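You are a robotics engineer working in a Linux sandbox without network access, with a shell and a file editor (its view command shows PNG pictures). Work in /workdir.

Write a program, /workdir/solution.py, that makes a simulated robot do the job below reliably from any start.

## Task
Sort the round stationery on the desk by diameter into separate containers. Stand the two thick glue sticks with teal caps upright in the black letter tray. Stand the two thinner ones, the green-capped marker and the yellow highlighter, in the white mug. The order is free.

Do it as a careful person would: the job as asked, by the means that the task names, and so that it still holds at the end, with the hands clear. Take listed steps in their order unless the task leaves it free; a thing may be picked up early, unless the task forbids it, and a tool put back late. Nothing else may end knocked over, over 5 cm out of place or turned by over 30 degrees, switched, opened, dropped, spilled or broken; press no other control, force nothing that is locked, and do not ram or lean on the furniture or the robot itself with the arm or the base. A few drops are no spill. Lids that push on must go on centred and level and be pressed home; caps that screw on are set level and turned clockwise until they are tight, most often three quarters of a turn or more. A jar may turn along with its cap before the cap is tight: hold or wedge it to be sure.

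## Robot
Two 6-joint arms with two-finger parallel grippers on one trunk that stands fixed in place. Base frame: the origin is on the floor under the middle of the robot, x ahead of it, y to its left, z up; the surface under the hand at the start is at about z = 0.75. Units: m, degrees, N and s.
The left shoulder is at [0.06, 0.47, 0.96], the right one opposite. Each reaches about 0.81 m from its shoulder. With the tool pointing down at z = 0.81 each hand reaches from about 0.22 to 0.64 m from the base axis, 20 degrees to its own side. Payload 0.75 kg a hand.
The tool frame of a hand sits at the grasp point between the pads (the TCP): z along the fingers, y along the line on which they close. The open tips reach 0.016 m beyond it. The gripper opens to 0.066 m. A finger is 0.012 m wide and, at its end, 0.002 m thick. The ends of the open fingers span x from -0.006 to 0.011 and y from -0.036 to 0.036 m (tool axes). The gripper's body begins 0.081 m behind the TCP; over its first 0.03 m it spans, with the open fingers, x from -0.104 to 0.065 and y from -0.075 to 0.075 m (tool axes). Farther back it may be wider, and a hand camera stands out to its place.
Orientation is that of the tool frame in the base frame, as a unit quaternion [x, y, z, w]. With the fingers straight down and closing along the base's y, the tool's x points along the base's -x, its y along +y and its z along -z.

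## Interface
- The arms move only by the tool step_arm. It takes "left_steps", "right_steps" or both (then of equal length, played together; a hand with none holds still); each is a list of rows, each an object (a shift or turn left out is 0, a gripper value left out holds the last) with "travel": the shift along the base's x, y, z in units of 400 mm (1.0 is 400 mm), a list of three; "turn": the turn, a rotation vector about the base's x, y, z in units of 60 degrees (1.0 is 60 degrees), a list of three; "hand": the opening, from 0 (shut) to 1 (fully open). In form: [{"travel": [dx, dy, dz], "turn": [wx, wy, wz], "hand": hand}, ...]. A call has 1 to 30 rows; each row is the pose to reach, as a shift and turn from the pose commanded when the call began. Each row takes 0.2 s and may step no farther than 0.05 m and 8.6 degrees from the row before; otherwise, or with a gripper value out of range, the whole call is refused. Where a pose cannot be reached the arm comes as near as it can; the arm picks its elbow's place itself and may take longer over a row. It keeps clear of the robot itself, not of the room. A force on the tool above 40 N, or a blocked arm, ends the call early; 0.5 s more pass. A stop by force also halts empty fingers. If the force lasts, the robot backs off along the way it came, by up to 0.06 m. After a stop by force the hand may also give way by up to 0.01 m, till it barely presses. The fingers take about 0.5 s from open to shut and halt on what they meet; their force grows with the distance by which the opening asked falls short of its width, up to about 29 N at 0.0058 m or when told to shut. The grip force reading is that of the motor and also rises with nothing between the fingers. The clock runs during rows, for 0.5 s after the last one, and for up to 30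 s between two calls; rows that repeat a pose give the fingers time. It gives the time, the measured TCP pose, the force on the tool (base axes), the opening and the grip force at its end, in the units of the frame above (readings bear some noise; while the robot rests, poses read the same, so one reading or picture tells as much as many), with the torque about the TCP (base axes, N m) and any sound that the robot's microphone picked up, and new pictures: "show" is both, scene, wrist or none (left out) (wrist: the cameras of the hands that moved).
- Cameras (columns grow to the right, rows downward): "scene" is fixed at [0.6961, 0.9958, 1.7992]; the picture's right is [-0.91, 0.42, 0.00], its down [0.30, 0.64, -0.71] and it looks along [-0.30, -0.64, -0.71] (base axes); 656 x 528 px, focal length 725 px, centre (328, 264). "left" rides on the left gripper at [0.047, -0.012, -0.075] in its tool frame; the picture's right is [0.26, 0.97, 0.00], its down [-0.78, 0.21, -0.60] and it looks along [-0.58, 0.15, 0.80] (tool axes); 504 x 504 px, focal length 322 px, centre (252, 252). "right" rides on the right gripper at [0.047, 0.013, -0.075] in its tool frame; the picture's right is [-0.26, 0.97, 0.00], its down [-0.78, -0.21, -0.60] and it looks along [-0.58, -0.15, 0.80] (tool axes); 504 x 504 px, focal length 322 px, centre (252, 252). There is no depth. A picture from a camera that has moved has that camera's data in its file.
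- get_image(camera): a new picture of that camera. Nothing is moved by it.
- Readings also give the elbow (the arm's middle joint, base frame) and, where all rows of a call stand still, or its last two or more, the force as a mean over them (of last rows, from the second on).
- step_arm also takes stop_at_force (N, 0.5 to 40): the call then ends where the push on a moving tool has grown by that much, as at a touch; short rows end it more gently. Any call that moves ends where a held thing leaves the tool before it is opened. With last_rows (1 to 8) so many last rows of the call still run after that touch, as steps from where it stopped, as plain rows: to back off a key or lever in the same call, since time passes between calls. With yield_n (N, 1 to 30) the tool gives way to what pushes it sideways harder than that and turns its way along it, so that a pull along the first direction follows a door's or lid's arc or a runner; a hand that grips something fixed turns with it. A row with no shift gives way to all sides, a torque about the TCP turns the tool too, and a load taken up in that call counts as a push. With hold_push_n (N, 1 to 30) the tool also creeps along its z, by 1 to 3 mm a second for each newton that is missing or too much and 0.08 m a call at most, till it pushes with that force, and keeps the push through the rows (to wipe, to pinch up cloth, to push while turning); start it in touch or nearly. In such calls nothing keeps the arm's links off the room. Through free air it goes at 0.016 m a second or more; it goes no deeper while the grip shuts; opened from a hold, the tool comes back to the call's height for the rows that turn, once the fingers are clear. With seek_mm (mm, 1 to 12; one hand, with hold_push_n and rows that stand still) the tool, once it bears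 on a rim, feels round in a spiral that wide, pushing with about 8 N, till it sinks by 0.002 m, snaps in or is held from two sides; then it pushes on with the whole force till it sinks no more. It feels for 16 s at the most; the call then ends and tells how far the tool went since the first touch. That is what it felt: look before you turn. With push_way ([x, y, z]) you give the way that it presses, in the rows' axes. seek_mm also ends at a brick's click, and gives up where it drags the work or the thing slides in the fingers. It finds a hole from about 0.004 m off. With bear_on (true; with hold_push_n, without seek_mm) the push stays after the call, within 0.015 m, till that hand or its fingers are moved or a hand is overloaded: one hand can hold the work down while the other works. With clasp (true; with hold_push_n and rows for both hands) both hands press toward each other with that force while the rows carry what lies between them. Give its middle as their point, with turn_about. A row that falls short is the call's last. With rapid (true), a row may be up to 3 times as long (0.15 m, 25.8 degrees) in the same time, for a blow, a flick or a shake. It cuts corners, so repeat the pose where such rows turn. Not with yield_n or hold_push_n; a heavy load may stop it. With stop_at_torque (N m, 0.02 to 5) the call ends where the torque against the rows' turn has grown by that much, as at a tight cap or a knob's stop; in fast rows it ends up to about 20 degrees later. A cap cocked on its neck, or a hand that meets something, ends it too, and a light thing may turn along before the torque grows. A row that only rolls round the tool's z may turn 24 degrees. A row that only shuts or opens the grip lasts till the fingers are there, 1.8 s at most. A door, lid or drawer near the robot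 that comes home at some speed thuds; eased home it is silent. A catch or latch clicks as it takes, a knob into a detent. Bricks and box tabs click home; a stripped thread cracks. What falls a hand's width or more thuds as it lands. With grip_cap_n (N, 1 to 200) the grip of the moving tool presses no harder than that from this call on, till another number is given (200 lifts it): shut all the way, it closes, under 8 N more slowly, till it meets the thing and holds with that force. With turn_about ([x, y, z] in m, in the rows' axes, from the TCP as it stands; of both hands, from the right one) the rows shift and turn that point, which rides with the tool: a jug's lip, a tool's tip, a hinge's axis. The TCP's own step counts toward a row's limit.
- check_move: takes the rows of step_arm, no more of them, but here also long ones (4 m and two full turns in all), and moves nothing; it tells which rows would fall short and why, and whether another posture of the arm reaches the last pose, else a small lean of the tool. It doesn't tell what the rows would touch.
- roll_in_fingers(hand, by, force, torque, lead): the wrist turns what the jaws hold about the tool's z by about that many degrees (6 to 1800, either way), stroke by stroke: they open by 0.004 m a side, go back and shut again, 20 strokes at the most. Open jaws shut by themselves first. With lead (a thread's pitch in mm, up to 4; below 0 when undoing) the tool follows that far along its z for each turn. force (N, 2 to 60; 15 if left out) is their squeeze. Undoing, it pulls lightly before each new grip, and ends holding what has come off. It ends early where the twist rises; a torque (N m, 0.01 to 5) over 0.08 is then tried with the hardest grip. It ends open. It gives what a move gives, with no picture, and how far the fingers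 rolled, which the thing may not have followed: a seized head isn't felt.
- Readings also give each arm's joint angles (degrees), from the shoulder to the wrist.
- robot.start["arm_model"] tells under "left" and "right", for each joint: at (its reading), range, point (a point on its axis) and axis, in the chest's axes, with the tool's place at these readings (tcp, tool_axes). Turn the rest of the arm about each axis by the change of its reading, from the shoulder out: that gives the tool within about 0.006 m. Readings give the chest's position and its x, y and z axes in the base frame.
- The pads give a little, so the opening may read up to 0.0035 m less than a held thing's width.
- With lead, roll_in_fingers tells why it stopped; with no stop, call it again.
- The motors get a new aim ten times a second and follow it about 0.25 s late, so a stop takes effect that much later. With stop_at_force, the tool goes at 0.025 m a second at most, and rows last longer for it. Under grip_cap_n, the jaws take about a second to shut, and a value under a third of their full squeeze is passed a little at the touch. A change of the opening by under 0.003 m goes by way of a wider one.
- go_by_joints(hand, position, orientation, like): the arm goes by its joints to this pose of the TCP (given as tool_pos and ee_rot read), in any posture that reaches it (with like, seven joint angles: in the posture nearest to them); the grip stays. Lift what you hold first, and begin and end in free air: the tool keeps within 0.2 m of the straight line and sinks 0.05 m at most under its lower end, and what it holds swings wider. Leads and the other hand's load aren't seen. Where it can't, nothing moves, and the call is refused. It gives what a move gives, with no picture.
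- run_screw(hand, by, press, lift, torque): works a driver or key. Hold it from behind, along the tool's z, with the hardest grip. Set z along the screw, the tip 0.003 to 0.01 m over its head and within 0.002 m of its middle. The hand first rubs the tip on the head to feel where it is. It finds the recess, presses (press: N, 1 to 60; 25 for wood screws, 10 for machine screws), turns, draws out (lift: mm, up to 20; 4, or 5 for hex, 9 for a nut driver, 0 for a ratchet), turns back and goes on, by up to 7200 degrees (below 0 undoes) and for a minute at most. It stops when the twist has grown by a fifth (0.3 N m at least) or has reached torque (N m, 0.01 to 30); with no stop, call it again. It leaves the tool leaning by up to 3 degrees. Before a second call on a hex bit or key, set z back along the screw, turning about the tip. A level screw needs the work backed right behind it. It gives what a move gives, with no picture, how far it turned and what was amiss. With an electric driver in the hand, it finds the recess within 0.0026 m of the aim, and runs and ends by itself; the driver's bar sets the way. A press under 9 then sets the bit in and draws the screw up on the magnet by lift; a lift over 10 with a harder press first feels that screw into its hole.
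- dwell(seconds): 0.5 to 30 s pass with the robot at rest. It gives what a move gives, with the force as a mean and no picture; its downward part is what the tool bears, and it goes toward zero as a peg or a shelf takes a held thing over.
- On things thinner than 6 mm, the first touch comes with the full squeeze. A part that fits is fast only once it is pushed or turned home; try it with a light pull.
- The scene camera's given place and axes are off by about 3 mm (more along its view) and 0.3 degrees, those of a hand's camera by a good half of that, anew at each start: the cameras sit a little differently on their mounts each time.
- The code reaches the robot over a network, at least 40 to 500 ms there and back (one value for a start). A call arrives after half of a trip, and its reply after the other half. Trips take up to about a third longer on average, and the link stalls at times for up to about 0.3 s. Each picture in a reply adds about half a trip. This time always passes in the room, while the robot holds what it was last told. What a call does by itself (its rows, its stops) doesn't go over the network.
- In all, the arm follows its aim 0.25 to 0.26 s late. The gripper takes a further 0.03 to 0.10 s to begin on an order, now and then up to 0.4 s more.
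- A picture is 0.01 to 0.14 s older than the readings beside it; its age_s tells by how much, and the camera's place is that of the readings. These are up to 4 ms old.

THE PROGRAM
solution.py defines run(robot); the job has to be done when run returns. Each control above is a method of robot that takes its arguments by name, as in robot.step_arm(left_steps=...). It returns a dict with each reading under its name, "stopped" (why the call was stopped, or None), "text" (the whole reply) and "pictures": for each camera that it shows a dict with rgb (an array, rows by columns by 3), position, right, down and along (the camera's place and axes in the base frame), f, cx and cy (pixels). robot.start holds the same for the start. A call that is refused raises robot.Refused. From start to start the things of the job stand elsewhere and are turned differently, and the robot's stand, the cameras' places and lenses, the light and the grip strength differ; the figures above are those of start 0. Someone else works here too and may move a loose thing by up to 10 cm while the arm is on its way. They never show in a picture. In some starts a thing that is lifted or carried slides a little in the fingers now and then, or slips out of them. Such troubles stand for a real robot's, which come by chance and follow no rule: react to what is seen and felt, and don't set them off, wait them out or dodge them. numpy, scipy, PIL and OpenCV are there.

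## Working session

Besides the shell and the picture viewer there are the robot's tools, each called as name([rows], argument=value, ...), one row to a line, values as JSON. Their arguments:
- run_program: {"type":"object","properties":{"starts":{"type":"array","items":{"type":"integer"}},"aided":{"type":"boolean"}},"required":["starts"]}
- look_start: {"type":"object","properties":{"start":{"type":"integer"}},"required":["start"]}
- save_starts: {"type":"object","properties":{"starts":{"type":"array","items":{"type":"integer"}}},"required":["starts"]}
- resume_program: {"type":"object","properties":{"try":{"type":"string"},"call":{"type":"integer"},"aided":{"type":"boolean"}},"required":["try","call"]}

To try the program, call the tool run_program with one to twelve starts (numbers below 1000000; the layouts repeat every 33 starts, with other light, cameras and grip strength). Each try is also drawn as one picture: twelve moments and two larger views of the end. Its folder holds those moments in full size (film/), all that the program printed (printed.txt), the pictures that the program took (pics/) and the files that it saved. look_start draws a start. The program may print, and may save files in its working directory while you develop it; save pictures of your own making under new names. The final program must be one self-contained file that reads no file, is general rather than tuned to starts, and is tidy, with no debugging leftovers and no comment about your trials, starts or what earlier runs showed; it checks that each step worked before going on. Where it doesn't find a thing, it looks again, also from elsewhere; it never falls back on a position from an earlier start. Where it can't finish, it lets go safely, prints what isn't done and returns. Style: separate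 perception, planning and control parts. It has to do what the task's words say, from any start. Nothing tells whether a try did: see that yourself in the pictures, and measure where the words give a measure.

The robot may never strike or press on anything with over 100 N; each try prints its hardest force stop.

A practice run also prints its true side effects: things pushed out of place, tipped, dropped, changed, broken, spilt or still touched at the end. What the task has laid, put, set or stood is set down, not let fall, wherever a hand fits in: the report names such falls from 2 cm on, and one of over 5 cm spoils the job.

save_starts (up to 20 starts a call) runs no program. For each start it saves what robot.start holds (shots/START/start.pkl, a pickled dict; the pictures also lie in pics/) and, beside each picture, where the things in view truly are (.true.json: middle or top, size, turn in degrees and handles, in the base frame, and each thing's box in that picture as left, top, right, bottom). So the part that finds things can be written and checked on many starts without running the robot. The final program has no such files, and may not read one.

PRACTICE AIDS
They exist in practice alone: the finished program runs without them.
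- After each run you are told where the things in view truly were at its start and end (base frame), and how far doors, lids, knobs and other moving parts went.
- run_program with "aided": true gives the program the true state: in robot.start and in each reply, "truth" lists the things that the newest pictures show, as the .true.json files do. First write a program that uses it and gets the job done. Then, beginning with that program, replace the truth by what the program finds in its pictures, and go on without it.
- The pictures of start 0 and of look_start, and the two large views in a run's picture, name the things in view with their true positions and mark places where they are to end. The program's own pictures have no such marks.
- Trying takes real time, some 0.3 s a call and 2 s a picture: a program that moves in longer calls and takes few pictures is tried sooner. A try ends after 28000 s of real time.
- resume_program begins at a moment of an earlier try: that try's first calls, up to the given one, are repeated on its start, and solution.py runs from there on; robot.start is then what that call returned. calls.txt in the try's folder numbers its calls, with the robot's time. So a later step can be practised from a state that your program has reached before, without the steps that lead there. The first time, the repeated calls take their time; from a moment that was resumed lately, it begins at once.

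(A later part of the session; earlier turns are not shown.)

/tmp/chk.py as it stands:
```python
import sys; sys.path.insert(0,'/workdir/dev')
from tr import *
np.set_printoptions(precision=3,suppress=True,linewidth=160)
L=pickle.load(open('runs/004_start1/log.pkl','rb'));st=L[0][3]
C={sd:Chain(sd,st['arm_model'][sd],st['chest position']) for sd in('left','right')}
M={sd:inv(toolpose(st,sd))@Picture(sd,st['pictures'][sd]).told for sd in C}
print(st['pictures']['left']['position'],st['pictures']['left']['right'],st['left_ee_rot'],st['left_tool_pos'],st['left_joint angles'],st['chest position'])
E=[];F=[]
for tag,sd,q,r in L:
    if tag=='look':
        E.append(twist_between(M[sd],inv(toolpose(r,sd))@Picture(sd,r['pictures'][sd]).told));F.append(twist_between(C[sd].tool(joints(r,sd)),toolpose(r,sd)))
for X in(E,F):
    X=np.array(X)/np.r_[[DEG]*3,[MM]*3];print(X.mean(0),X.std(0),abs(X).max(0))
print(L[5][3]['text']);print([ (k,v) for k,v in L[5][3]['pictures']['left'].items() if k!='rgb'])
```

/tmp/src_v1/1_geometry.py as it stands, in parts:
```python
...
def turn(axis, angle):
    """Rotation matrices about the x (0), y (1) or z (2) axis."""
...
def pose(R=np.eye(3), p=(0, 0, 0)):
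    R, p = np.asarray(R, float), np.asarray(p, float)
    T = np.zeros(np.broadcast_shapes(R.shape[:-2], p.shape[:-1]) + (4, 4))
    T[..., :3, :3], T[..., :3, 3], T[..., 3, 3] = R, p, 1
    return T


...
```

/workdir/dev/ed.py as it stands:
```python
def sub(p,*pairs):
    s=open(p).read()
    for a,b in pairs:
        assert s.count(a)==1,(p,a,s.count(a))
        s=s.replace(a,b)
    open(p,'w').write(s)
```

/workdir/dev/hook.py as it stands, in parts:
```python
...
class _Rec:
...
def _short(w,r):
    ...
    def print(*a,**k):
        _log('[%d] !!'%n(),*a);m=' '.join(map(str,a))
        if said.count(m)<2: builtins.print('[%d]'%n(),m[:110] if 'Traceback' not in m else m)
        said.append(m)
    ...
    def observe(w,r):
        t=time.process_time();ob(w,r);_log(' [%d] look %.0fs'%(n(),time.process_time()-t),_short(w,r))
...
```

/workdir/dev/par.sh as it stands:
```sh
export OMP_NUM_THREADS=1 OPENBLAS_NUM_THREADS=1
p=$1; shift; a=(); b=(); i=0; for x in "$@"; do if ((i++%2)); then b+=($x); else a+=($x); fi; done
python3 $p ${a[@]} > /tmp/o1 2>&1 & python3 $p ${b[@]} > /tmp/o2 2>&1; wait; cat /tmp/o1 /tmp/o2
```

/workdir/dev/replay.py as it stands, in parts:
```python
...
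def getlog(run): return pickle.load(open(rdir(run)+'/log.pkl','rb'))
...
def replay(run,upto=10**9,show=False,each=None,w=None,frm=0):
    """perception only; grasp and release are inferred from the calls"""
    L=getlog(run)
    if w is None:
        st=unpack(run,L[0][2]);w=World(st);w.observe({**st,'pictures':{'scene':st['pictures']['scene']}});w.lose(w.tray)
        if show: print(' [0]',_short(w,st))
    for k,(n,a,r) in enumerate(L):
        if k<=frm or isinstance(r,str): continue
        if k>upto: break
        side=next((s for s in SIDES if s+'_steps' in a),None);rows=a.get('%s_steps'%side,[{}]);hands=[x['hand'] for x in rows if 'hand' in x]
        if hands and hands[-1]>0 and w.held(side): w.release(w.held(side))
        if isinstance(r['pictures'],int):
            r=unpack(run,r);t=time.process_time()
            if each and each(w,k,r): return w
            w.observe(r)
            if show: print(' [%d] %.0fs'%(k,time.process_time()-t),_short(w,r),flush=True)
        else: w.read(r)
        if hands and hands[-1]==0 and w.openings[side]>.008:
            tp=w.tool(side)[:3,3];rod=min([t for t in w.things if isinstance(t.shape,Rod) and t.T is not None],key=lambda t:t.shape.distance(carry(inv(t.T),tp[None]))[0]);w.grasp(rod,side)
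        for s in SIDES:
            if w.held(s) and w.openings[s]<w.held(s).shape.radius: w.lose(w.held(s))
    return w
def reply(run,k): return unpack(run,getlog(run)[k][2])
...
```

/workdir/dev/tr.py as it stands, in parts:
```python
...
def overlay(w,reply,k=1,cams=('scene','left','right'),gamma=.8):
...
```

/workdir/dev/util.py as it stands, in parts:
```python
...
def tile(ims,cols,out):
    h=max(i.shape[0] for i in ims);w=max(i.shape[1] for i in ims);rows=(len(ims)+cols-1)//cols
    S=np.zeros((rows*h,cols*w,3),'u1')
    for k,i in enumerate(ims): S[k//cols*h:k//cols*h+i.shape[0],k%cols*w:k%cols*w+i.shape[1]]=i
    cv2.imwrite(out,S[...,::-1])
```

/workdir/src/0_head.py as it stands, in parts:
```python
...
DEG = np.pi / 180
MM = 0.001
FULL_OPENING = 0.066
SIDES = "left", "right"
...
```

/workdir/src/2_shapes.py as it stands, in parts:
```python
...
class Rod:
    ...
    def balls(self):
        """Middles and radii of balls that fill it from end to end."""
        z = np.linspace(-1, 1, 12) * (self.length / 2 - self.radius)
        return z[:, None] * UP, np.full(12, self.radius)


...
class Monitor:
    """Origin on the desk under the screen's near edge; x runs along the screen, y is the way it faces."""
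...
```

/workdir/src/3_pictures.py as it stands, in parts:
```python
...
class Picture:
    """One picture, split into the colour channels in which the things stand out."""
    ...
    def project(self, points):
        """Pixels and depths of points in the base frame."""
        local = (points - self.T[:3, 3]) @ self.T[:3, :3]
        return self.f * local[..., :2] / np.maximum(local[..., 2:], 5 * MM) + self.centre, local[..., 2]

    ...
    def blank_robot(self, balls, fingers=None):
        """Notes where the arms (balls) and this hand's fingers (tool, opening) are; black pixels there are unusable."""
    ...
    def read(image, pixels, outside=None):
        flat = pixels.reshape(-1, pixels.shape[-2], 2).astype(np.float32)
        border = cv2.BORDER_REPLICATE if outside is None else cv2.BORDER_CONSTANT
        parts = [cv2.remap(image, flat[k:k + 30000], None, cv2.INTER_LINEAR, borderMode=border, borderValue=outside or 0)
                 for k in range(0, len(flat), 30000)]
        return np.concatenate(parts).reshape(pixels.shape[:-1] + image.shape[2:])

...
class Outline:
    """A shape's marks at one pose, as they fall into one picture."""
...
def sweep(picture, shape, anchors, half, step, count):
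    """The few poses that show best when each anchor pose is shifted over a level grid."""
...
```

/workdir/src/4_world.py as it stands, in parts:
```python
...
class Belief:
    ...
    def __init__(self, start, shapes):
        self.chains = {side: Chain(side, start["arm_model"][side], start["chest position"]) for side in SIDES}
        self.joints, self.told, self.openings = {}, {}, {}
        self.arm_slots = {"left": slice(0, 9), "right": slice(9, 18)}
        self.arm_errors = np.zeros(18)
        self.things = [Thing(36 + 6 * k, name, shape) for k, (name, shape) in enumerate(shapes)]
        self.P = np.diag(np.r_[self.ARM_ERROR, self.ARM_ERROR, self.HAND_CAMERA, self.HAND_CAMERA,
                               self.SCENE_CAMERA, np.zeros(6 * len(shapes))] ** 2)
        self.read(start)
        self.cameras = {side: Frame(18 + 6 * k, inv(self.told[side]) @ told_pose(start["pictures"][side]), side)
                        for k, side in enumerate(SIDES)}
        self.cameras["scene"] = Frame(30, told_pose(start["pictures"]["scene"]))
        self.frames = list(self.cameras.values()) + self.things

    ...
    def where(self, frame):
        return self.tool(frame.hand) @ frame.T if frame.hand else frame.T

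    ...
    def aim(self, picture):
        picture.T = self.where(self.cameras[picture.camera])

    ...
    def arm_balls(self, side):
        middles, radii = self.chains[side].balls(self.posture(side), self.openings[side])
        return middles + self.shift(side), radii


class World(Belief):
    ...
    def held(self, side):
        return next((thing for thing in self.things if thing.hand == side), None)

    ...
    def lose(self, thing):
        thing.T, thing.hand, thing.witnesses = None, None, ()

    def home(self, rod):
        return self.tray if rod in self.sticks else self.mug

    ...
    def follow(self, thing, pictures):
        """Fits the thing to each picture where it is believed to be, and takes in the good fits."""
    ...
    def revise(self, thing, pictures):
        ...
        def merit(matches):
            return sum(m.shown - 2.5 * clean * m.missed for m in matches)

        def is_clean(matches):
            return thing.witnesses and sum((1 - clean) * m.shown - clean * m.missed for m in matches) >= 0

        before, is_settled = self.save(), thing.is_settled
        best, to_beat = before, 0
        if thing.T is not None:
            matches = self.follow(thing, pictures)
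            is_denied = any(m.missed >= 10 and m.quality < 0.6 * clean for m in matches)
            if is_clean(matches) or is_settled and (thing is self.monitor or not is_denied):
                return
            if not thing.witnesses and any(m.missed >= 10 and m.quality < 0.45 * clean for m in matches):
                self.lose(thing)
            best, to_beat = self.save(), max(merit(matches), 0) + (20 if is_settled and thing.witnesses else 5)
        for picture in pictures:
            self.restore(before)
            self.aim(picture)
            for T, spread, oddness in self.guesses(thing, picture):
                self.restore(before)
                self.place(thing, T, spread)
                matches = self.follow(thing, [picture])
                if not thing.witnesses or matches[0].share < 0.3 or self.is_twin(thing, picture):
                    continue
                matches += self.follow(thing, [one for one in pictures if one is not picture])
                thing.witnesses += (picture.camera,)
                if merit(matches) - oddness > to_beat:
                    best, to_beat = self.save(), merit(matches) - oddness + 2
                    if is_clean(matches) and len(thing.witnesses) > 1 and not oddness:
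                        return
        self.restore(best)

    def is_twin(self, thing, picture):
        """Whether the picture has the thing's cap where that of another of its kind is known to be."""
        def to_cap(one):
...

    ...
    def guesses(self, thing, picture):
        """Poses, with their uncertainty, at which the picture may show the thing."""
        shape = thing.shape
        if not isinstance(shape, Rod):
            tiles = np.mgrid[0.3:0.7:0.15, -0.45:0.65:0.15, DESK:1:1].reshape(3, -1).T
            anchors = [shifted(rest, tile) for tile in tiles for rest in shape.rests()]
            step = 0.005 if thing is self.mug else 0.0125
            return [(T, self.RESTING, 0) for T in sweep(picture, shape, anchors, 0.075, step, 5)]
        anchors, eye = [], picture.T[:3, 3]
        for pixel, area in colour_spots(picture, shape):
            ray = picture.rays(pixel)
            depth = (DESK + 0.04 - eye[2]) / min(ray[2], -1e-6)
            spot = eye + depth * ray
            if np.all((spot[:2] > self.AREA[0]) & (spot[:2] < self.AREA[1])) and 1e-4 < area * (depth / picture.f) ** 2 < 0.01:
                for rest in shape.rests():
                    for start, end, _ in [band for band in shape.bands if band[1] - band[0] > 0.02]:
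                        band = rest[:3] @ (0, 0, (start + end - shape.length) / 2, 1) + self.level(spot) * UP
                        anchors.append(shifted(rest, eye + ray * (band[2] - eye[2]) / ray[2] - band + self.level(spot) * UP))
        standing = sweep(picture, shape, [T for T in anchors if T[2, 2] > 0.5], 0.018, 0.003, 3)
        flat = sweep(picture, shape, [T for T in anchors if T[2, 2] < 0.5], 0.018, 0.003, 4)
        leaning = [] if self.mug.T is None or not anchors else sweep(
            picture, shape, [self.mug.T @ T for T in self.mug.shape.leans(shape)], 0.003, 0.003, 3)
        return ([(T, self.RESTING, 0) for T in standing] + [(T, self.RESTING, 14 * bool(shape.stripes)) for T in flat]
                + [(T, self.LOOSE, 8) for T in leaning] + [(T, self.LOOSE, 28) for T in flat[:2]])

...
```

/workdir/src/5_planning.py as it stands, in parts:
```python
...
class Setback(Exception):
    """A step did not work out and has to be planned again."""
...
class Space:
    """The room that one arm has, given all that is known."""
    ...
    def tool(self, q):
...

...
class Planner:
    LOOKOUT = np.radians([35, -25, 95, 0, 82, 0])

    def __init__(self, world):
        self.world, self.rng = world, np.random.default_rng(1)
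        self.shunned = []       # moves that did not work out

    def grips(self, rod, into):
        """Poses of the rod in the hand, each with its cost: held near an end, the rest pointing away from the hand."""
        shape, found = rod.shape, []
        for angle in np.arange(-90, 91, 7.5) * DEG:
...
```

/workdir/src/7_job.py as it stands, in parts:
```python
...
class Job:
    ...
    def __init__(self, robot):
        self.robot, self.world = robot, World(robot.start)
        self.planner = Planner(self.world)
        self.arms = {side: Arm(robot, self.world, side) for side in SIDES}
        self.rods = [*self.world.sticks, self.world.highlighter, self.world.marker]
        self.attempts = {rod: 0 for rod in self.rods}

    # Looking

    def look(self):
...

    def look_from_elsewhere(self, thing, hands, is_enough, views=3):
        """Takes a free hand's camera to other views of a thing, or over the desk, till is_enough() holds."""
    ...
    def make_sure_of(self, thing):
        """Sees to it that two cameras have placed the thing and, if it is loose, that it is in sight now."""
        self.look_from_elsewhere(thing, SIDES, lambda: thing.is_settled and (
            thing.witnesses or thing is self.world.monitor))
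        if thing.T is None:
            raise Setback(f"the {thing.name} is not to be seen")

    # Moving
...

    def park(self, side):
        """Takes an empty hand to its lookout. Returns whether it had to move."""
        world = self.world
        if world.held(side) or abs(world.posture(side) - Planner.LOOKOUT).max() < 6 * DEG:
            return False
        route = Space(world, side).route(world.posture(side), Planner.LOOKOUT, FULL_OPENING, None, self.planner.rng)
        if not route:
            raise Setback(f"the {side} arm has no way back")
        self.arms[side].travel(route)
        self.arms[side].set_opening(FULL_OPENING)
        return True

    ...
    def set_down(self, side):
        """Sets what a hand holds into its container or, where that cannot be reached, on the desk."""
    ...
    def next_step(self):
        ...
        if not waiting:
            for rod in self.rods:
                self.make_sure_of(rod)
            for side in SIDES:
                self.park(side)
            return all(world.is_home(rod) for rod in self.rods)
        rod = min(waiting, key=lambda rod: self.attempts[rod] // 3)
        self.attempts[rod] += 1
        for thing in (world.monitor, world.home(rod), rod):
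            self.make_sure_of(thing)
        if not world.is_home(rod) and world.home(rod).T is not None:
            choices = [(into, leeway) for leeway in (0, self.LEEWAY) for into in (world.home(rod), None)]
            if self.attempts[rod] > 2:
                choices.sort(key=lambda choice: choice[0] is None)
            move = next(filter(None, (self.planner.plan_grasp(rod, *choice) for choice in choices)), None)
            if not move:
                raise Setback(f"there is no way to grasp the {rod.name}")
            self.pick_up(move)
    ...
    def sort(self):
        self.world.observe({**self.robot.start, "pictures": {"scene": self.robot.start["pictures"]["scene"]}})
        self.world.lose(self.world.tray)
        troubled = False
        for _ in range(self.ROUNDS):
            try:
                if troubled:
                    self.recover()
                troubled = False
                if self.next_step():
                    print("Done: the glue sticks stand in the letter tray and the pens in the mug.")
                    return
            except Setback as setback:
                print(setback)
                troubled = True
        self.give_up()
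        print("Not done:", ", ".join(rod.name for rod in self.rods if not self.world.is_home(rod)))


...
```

```bash
cd /workdir; cp -r src old/src_v3; cat dev/ed.py; cd dev; cat > e1.py <<'E'
from ed import sub
sub('/workdir/src/4_world.py',
('''            step = 0.005 if thing is self.mug else 0.0125
            return [(T, self.RESTING, 0) for T in sweep(picture, shape, anchors, 0.075, step, 5)]
''','''            anchors = sweep(picture, shape, anchors, 0.075, 0.005 if thing is self.mug else 0.0125, 5)
            if not shape.is_round:
                anchors = [T @ pose(turn(2, yaw * DEG)) for T in anchors for yaw in (-3, -1.5, 0, 1.5, 3)]
                anchors = sweep(picture, shape, anchors, 0.04, 0.004, 5)
            return [(T, self.RESTING, 0) for T in anchors]
'''),
('''                if not thing.witnesses or matches[0].share < 0.3 or self.is_twin(thing, picture):
                    continue
                matches += self.follow(thing, [one for one in pictures if one is not picture])
                thing.witnesses += (picture.camera,)
                if merit(matches) - oddness > to_beat:
''','''                if not thing.witnesses or matches[0].share < 0.15 or self.is_twin(thing, picture):
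                    continue
                matches += self.follow(thing, [one for one in pictures if one is not picture])
                thing.witnesses += (picture.camera,)
                share = sum(m.share for m in matches if m.picture.camera in thing.witnesses)
                if share >= 0.3 and merit(matches) - oddness > to_beat:
'''))
E
python3 e1.py; cat > t_init.py <<'E'
from replay import *
from replay import _short
for run in sys.argv[1:]:
    L=getlog(run);k=next(k for k,(n,a,r) in enumerate(L) if k and isinstance(r['pictures'],int))
    t=time.process_time();w=replay(run,k);r=L[k][2]
    y=[t['yaw'] for t in r['truth'] if t['name']=='tray']
    print(run,'%.0fs'%(time.process_time()-t),_short(w,r),'trayyaw',None if w.tray.T is None else round((np.arctan2(w.tray.T[1,0],w.tray.T[0,0])/DEG-y[0]+180)%360-180,1),flush=True)
E
bash par.sh t_init.py $(cd ../runs; ls -d 012* 013*)
```

```text
def sub(p,*pairs):
    s=open(p).read()
    for a,b in pairs:
        assert s.count(a)==1,(p,a,s.count(a))
        s=s.replace(a,b)
    open(p,'w').write(s)
012_start1 10s mug:-3,-3,1LRS mar:-5,-4,0LS hig:-2,-4,0LRS fir:-3,-3,1LRS sec:-3,-2,0LRS let:0,-1,0LRS mon:-2,-4,0RS trayyaw 0.3
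012_start3 11s mug:0,-2,0LRS mar:-2,-6,0S hig:2,-3,0LRS fir:1,-2,1LRS sec:1,-2,1LRS let:0,0,0LRS mon:2,-1,0RS trayyaw 0.1
013_start0 12s mug:4,-3,1LRS mar:2,-3,0S hig:5,-5,0LRS fir:4,-2,1LRS sec:4,-1,1RS let:17,1,0LS mon:6,-2,0RS trayyaw -1.7
013_start11 12s mug:1,-8,0LRS mar:0,-11,0LS hig:1,-10,0LS fir:1,-8,0LRS sec:1,-8,1LRS let:2,-7,0LS mon:(562,-173,750)RS trayyaw -0.3
013_start13 12s mug:-1,-4,1RS mar:-1,-5,0LRS hig:-2,-7,0S fir:-2,-4,1LRS sec:-1,-4,0LS let:0,-3,-1LRS mon:(610,-220,750)RS trayyaw -0.5
013_start15 12s mug:2,3,0RS mar:1,3,0L hig:3,5,0LS fir:1,1,0LS sec:2,2,1LRS let:4,4,0LRS mon:4,4,0RS trayyaw 0.2
013_start5 11s mug:-6,-7,1LRS mar:-9,-9,0S hig:-6,-6,0S fir:-5,-3,1RS sec:-4,-5,0LRS let:-1,-2,0LRS mon:-3,-4,0RS trayyaw -0.2
013_start8 13s mug:-11,-6,0RS mar:-13,-6,0LR hig:-13,-7,0LS fir:-9,-5,1LRS sec:-9,-4,1LRS let:-7,-4,0LRS mon:(598,-172,750)RS trayyaw -0.2
012_start2 9s mug:-2,-20,1S mar:-4,-17,0S hig:-3,-26,0S fir:0,-15,1LRS sec:-2,-15,0S let:2,-12,0LRS mon:1,-19,0RS trayyaw 0.8
012_start7 12s mug:-3,2,0LRS mar:-1,-1,0LS hig:0,-1,0S fir:-2,1,1RS sec:-4,0,0LR let:-4,0,0LRS mon:(557,-214,750)RS trayyaw 0.2
013_start10 10s mug:-4,1,1LRS mar:-3,0,0LS hig:-4,-1,0RS fir:-3,2,0LRS sec:-3,2,1LRS let:2,4,0LRS mon:(609,-259,750)S trayyaw -0.2
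013_start12 10s mug:-3,-1,1LRS mar:-3,1,0LRS hig:-4,-1,0LRS fir:-4,1,1LRS sec:-3,1,1LRS let:12,2,-1LS mon:(685,-229,750)LRS trayyaw 179.9
013_start14 14s mug:2,4,0LRS mar:0,5,0LS hig:0,4,0LRS fir:0,6,1LRS sec:2,4,0LRS let:7,6,0LRS mon:- trayyaw 0.5
013_start4 10s mug:0,1,0RS mar:-1,2,0LRS hig:-1,2,0LS fir:-1,3,0LRS sec:-1,3,0LRS let:0,1,0LRS mon:(608,-213,750)RS trayyaw -0.7
013_start6 11s mug:-7,-5,1LRS mar:-6,-3,0LRS hig:-6,-6,0LRS fir:-7,-3,0S sec:-4,-2,0LRS let:-2,-1,0LS mon:-11,-11,0RS trayyaw -0.3
013_start9 10s mug:-7,4,1LRS mar:-9,2,0S hig:-6,3,0S fir:-8,4,0LRS sec:-8,3,1LRS let:29,2,0LRS mon:-4,6,0RS trayyaw -179.5
```

```bash
cd /workdir/dev; cat > t_a.py <<'E'
from replay import *
from replay import _short
ims=[]
for run in sys.argv[1:]:
    L=getlog(run);k=next(k for k,(n,a,r) in enumerate(L) if k and isinstance(r['pictures'],int))
    w=replay(run,k);ims+=overlay(w,reply(run,k))
tile(ims,3,'a.png')
E
OMP_NUM_THREADS=1 python3 t_a.py 013_start9 013_start12; python3 chk.py 013_start9 013_start12; grep look ../runs/013_start12/trace.txt | sed 's/.*let/let/' | uniq | head -20
```

```text
013_start9 views 1 
013_start12 views 0 [102]mar:3,-8,1L^25
let:5,-1,-1S mon:-12,3,0S
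let:3,3,-1LS mon:(602,-217,750)RS
let:3,2,-1S mon:-8,-1,0RS
let:3,1,-1S mon:-8,-1,0RS
let:2,1,-1S mon:(601,-216,750)RS
let:3,1,-1S mon:(601,-216,750)RS
let:2,1,-1LS mon:(601,-216,750)RS
let:2,1,-1S mon:(601,-216,750)RS
let:1,1,-1S mon:(601,-216,750)RS
let:2,0,-1S mon:(601,-216,750)RS
let:2,0,-1S mon:-8,-1,0RS
let:1,0,-1LS mon:(601,-216,750)RS
let:1,0,-1S mon:(601,-216,750)RS
let:1,-1,-1LS mon:(602,-216,750)RS
let:1,0,-1LS mon:(602,-216,750)S
let:1,-1,-1LS mon:(602,-216,750)S
let:1,-1,-1LS mon:(601,-216,750)S
let:0,0,-1LS mon:(601,-216,750)S
let:0,0,-1LRS mon:(602,-216,750)S
let:-1,0,-1LRS mon:(602,-216,750)S
```

View /workdir/dev/a.png

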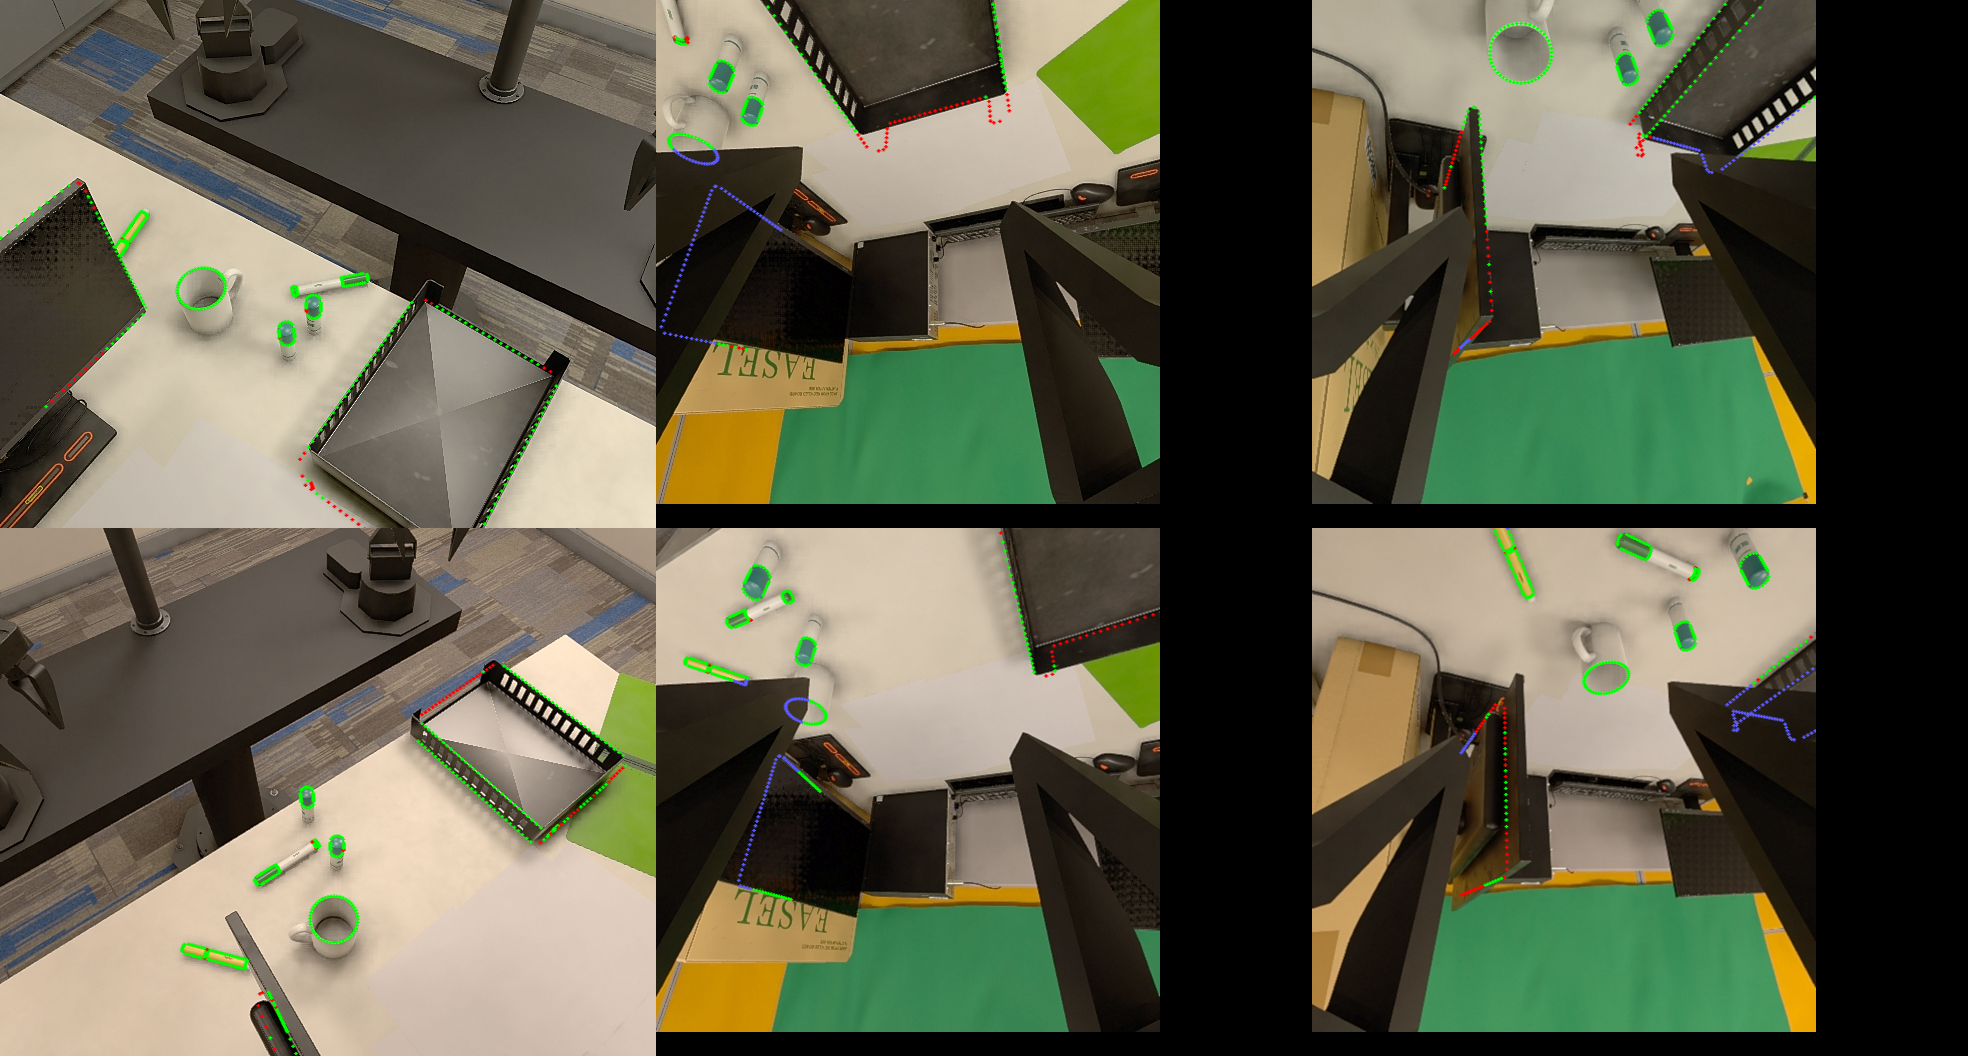

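```bash
cd /workdir/dev; cat > e1.py <<'E'
from ed import sub
sub('/workdir/src/4_world.py',
('''            anchors = sweep(picture, shape, anchors, 0.075, 0.005 if thing is self.mug else 0.0125, 5)
            if not shape.is_round:
                anchors = [T @ pose(turn(2, yaw * DEG)) for T in anchors for yaw in (-3, -1.5, 0, 1.5, 3)]
                anchors = sweep(picture, shape, anchors, 0.04, 0.004, 5)
            return [(T, self.RESTING, 0) for T in anchors]
''','''            anchors = sweep(picture, shape, anchors, 0.075, 0.005 if thing is self.mug else 0.0125, 5)
            if not shape.is_round:
                yaws = pose(turn(2, np.linspace(-3, 3, 5) * DEG))
                anchors = [fine for T in anchors for fine in sweep(picture, shape, T @ yaws, 0.04, 0.004, 2)]
            return [(T, self.RESTING, 0) for T in anchors]
'''),
('''                    if is_clean(matches) and len(thing.witnesses) > 1 and not oddness:
''','''                    if is_clean(matches) and len(thing.witnesses) > 1 and thing.shape.is_round and not oddness:
'''))
sub('/workdir/src/7_job.py',
('''        self.world.lose(self.world.tray)
''','''        self.world.lose(self.world.tray)
        self.world.lose(self.world.monitor)
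'''))
sub('/workdir/dev/replay.py',('w.lose(w.tray)','w.lose(w.tray);w.lose(w.monitor)'))
E
python3 e1.py; bash par.sh t_init.py $(cd ../runs; ls -d 012* 013*) | sed 's/mar:.*let:/let:/'
```

```text
012_start1 15s mug:-3,-2,1LRS let:0,0,0LRS mon:-1,-2,0RS trayyaw 0.3
012_start3 17s mug:-1,-2,0LRS let:0,0,0LRS mon:1,-1,0RS trayyaw 0.0
013_start0 18s mug:3,-1,1LRS let:4,0,0LRS mon:5,-1,0RS trayyaw -0.5
013_start11 17s mug:1,-8,0LRS let:2,-6,0LS mon:(563,-173,750)RS trayyaw -0.2
013_start13 19s mug:-1,-4,1RS let:0,-3,-1LRS mon:(609,-221,750)RS trayyaw -0.5
013_start15 19s mug:2,3,0RS let:4,4,0LRS mon:5,4,0RS trayyaw 0.2
013_start5 16s mug:-6,-7,1LRS let:-1,-2,0LRS mon:-3,-4,0RS trayyaw -0.2
013_start8 17s mug:-12,-7,0RS let:-8,-4,0LRS mon:(598,-172,750)RS trayyaw -0.2
012_start2 17s mug:-3,-20,1S let:1,-12,0LRS mon:1,-18,0RS trayyaw 0.9
012_start7 19s mug:-3,1,1LRS let:-4,0,0LRS mon:(559,-215,750)RS trayyaw 0.1
013_start10 19s mug:-3,1,1LRS let:4,5,0LRS mon:(609,-264,750)RS trayyaw -0.1
013_start12 18s mug:-3,-2,0LRS let:2,1,-1LS mon:(685,-230,750)LRS trayyaw 0.0
013_start14 20s mug:1,4,0LRS let:7,7,0LRS mon:(608,-265,750)RS trayyaw 0.5
013_start4 16s mug:0,1,0RS let:0,1,0LRS mon:(607,-213,750)RS trayyaw -0.6
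013_start6 15s mug:-8,-4,1LRS let:-3,-1,0LS mon:-9,-8,0RS trayyaw -0.4
013_start9 15s mug:-7,4,0LRS let:-3,5,0LRS mon:-5,4,0RS trayyaw 0.3
```

```bash
cd /workdir/dev; cat > t_a.py <<'E'
from replay import *
from replay import _short
run=sys.argv[1]
L=getlog(run);K=next(k for k,(n,a,r) in enumerate(L) if k and isinstance(r['pictures'],int))
def each(w,k,r):
    if k==K:
        f=w.follow
        def follow(t,pics):
            T=w.where(t);m=f(t,pics)
            if t is w.monitor: print('   ',(T[:2,3]/MM).round(),round(np.arctan2(T[1,0],T[0,0])/DEG),'->',(w.where(t)[:2,3]/MM).round(),round(np.arctan2(t.T[1,0],t.T[0,0])/DEG),[(p.camera,x.shown,x.missed) for p,x in zip(pics,m)])
            return m
        w.follow=follow
        w.observe(r)
        w.monitor.T=pose(turn(2,-3.4*DEG),[.603,-.215,.75])
        tile(overlay(w,r),3,'a.png')
        return True
replay(run,46,False,each)
E
OMP_NUM_THREADS=1 python3 t_a.py 013_start12
```

```text
    [ 600. -213.] -9 -> [ 600. -212.] -8 [('scene', 19, 12)]
    [ 600. -212.] -8 -> [ 605. -217.] -6 [('left', 11, 0), ('right', 43, 25)]
    [ 568. -205.] -10 -> [ 568. -206.] -9 [('scene', 19, 18)]
    [ 568. -206.] -9 -> [ 568. -206.] -9 [('left', 0, 5), ('right', 26, 42)]
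    [500. 254.] 3 -> [499. 256.] 2 [('scene', 36, 32)]
    [499. 256.] 2 -> [499. 256.] 2 [('left', 0, 68), ('right', 0, 0)]
    [ 695. -233.] -10 -> [ 692. -233.] -9 [('scene', 34, 2)]
    [ 692. -233.] -9 -> [ 685. -230.] -11 [('left', 29, 0), ('right', 30, 29)]
    [ 639. -217.] -9 -> [ 639. -217.] -9 [('scene', 13, 10)]
    [395. 259.] -1 -> [395. 259.] -1 [('scene', 24, 44)]
    [ 367. -150.] 10 -> [ 367. -150.] 10 [('scene', 24, 44)]
    [637. -59.] -4 -> [637. -59.] -4 [('left', 28, 40)]
    [ 715. -263.] 1 -> [ 715. -258.] -3 [('left', 31, 0)]
    [ 715. -258.] -3 -> [ 720. -239.] -10 [('scene', 29, 2), ('right', 25, 33)]
    [412. 341.] 5 -> [412. 341.] 5 [('left', 6, 36)]
    [345.  72.] -9 -> [345.  72.] -9 [('left', 10, 33)]
    [ 635. -209.] -3 -> [ 628. -212.] -6 [('right', 41, 27)]
    [ 628. -212.] -6 -> [ 624. -214.] -9 [('scene', 34, 18), ('left', 15, 1)]
    [ 643. -237.] 3 -> [ 643. -236.] 1 [('right', 46, 21)]
    [ 643. -236.] 1 -> [ 656. -228.] -2 [('scene', 24, 22), ('left', 16, 10)]
    [ 332. -305.] 10 -> [ 332. -305.] 10 [('right', 12, 30)]
    [ 300. -317.] 14 -> [ 300. -317.] 14 [('right', 14, 32)]
    [ 444. -271.] -2 -> [ 444. -271.] -2 [('right', 23, 44)]
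    [ 412. -279.] 2 -> [ 412. -279.] 2 [('right', 23, 43)]
    [ 537. -242.] -15 -> [ 543. -239.] 1 [('right', 33, 35)]
    [ 543. -239.] 1 -> [ 543. -239.] 1 [('scene', 9, 31), ('left', 0, 3)]
    [ 497. -254.] -12 -> [ 497. -254.] -12 [('right', 17, 43)]
    [ 637. -329.] -9 -> [ 638. -332.] -4 [('right', 18, 8)]
    [ 638. -332.] -4 -> [ 638. -332.] -4 [('scene', 0, 32), ('left', 0, 11)]
```

View /workdir/dev/a.png

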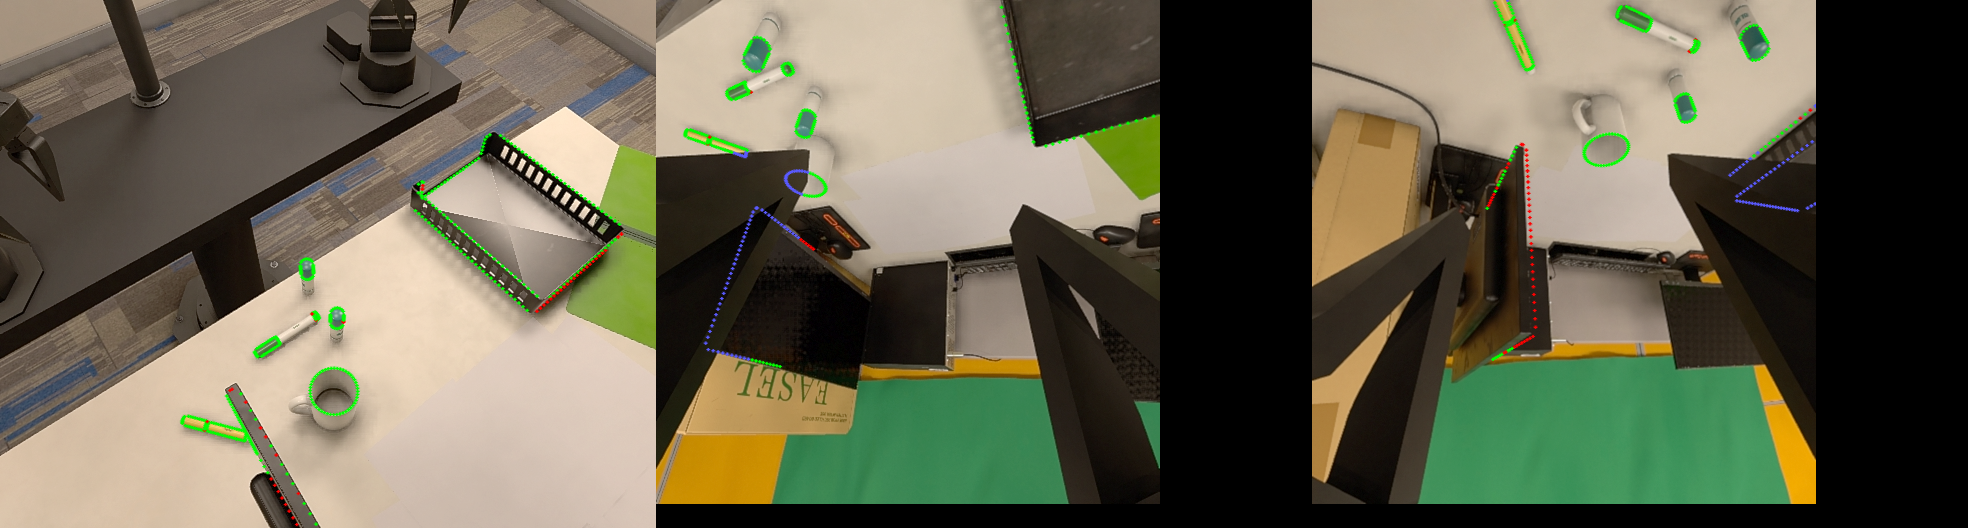

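```bash
cd /workdir/dev; cat > t_a.py <<'E'
from replay import *
run='013_start12';w=replay(run,5);r=reply(run,5)
side='left';pic=Picture(side,r['pictures'][side]);w.aim(pic);pic.bright[:]=0
pic.blank_robot([w.arm_balls('right')],(w.told[side],.066));us=pic.usable.copy()
cv2.imwrite('a.png',us*255)
ch=w.chains[side];M=w.cameras[side].T;mon=Monitor()
print(ch.tool(Planner.LOOKOUT)[:3,3],Planner.LOOKOUT/DEG)
def share(q):
    pic.T=ch.tool(q)@M;out=[]
    for x in(.509,.609):
        for y in(-.165,-.265):
            o=Outline(pic,mon,pose(turn(2,-.06),[x,y,.75]))
            out.append((Picture.read(us,o.pixels,0)>.99).sum()/o.count if len(o.pixels) else 0)
    pts=np.array([(x,y,.8) for x in(.3,.4,.5) for y in(-.2,-.1,0,.1)])
    return np.array(out),(Picture.read(us,pic.project(pts)[0],0)>.99).mean()
res=[]
for a in range(25,66,10):
  for d in(-40,-20,0,20,40):
    for e in range(42,93,10):
      for f in range(-45,46,15):
        q=np.radians([a,-25,95,d,e,f]);s,o=share(q);res.append((s.min()+s.mean()+.3*o-.002*abs(q-Planner.LOOKOUT).sum()/DEG,q,s,o))
res.sort(key=lambda x:-x[0])
for sc,q,s,o in res[:14]:
    b,rr=ch.balls(q,.066);print((q/DEG).round(),s.round(2),round(o,2),ch.tool(q)[:3,3].round(2),'ymin %.2f xmax %.2f'%((b[:,1]-rr).min(),(b[:,0]+rr).max()))
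print(share(Planner.LOOKOUT))
E
OMP_NUM_THREADS=1 python3 t_a.py
```

```text
[0.31 0.3  1.18] [ 35. -25.  95.   0.  82.   0.]
[ 45. -25.  95.  20.  82.   0.] [1. 1. 1. 1.] 1.0 [0.22 0.21 1.19] ymin 0.18 xmax 0.30
[ 55. -25.  95.   0.  82.   0.] [1. 1. 1. 1.] 0.92 [0.23 0.22 1.18] ymin 0.17 xmax 0.28
[ 35. -25.  95.  20.  92. -15.] [1. 1. 1. 1.] 1.0 [0.24 0.26 1.18] ymin 0.22 xmax 0.32
[ 65. -25.  95.   0.  82.  15.] [1. 1. 1. 1.] 1.0 [0.19 0.2  1.18] ymin 0.16 xmax 0.25
[ 35. -25.  95.  20.  82. -15.] [1. 1. 1. 1.] 0.92 [0.27 0.24 1.19] ymin 0.21 xmax 0.33
[ 45. -25.  95.  20.  92.   0.] [1. 1. 1. 1.] 0.92 [0.2  0.23 1.18] ymin 0.19 xmax 0.29
[ 55. -25.  95.   0.  92.   0.] [1. 1. 1. 1.] 0.83 [0.22 0.25 1.17] ymin 0.18 xmax 0.28
[ 45. -25.  95.   0.  82. -15.] [1. 1. 1. 1.] 0.75 [0.27 0.26 1.18] ymin 0.20 xmax 0.32
[ 65. -25.  95.   0.  92.  15.] [1. 1. 1. 1.] 0.92 [0.17 0.22 1.17] ymin 0.16 xmax 0.25
[ 35. -25.  95.  40.  82.  15.] [1. 1. 1. 1.] 0.83 [0.22 0.2  1.23] ymin 0.17 xmax 0.33
[ 55. -25.  95.   0.  72.   0.] [1. 1. 1. 1.] 0.67 [0.25 0.2  1.2 ] ymin 0.17 xmax 0.29
[ 55. -25.  95.  20.  82.  15.] [1. 1. 1. 1.] 0.83 [0.18 0.19 1.19] ymin 0.16 xmax 0.27
[ 25. -25.  95.  20.  92. -30.] [1. 1. 1. 1.] 0.92 [0.27 0.3  1.18] ymin 0.25 xmax 0.34
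[ 65. -25.  95.   0.  72.  30.] [1. 1. 1. 1.] 0.92 [0.2  0.17 1.2 ] ymin 0.13 xmax 0.27
(array([0.  , 0.  , 0.24, 0.  ]), np.float64(0.5833333333333334))[ WARN:0@17.646] global loadsave.cpp:1063 imwrite_ Unsupported depth image for selected encoder is fallbacked to CV_8U.
```

```bash
cd /workdir/dev; cat > e1.py <<'E'
from ed import sub
sub('/workdir/src/4_world.py',
('''            if is_clean(matches) or is_settled and (thing is self.monitor or not is_denied):
''','''            if is_clean(matches) or thing is self.monitor or is_settled and not is_denied:
'''))
sub('/workdir/src/5_planning.py',
('''    LOOKOUT = np.radians([35, -25, 95, 0, 82, 0])
''','''    # Postures close to the robot: one out of the other arm's way, and two that look across the desk.
    LOOKOUT = np.radians([35, -25, 95, 0, 82, 0])
    GLANCES = np.radians([[55, -25, 95, 0, 82, 0], [45, -25, 95, 20, 82, 0]])
'''))
sub('/workdir/src/7_job.py',
('''        """Sees to it that two cameras have placed the thing and, if it is loose, that it is in sight now."""
        self.look_from_elsewhere(thing, SIDES, lambda: thing.is_settled and (
            thing.witnesses or thing is self.world.monitor))
        if thing.T is None:
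            raise Setback(f"the {thing.name} is not to be seen")
''','''        """Sees to it that two cameras have placed the thing and that it is in sight now."""
        self.look_from_elsewhere(thing, SIDES, lambda: thing.is_settled and thing.witnesses)
        if thing.T is None:
            raise Setback(f"the {thing.name} is not to be seen")

    def survey(self):
        """Looks over the desk from close to the robot, till the monitor that stands in the arms' way is placed."""
        for step, posture in enumerate((Planner.LOOKOUT, *Planner.GLANCES)):
            for side in SIDES:
                self.park(side, posture)
            self.world.lose(self.world.monitor)
            self.look()
            if step and self.world.monitor.T is not None:
                self.is_surveyed = True
                return
        raise Setback("the monitor is not to be seen")
'''),
('''    def park(self, side):
        """Takes an empty hand to its lookout. Returns whether it had to move."""
        world = self.world
        if world.held(side) or abs(world.posture(side) - Planner.LOOKOUT).max() < 6 * DEG:
            return False
        route = Space(world, side).route(world.posture(side), Planner.LOOKOUT, FULL_OPENING, None, self.planner.rng)
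''','''    def park(self, side, posture=Planner.LOOKOUT):
        """Takes an empty hand out of the way. Returns whether it had to move."""
        world = self.world
        if world.held(side) or abs(world.posture(side) - posture).max() < 6 * DEG:
            return False
        route = Space(world, side).route(world.posture(side), posture, FULL_OPENING, None, self.planner.rng)
'''),
('''        world = self.world
        for side in SIDES:
            if world.held(side):
                self.set_down(side)
''','''        world = self.world
        if not self.is_surveyed:
            self.survey()
        for side in SIDES:
            if world.held(side):
                self.set_down(side)
'''),
('''        for thing in (world.monitor, world.home(rod), rod):
''','''        for thing in (world.home(rod), rod):
'''),
('''        self.world.lose(self.world.tray)
        self.world.lose(self.world.monitor)
''','''        self.world.lose(self.world.tray)
'''),
('''        self.attempts = {rod: 0 for rod in self.rods}
''','''        self.attempts = {rod: 0 for rod in self.rods}
        self.is_surveyed = False
'''))
sub('/workdir/dev/replay.py',('''        if isinstance(r['pictures'],int):
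            r=unpack''','''        if isinstance(r['pictures'],int):
            if sum(isinstance(x[2],dict) and isinstance(x[2]['pictures'],int) for x in L[1:k])<1+(run>'014'): w.lose(w.monitor)
            r=unpack'''))
E
python3 e1.py; cd ..; bash mk.sh
```

```text
1825 solution.py
```

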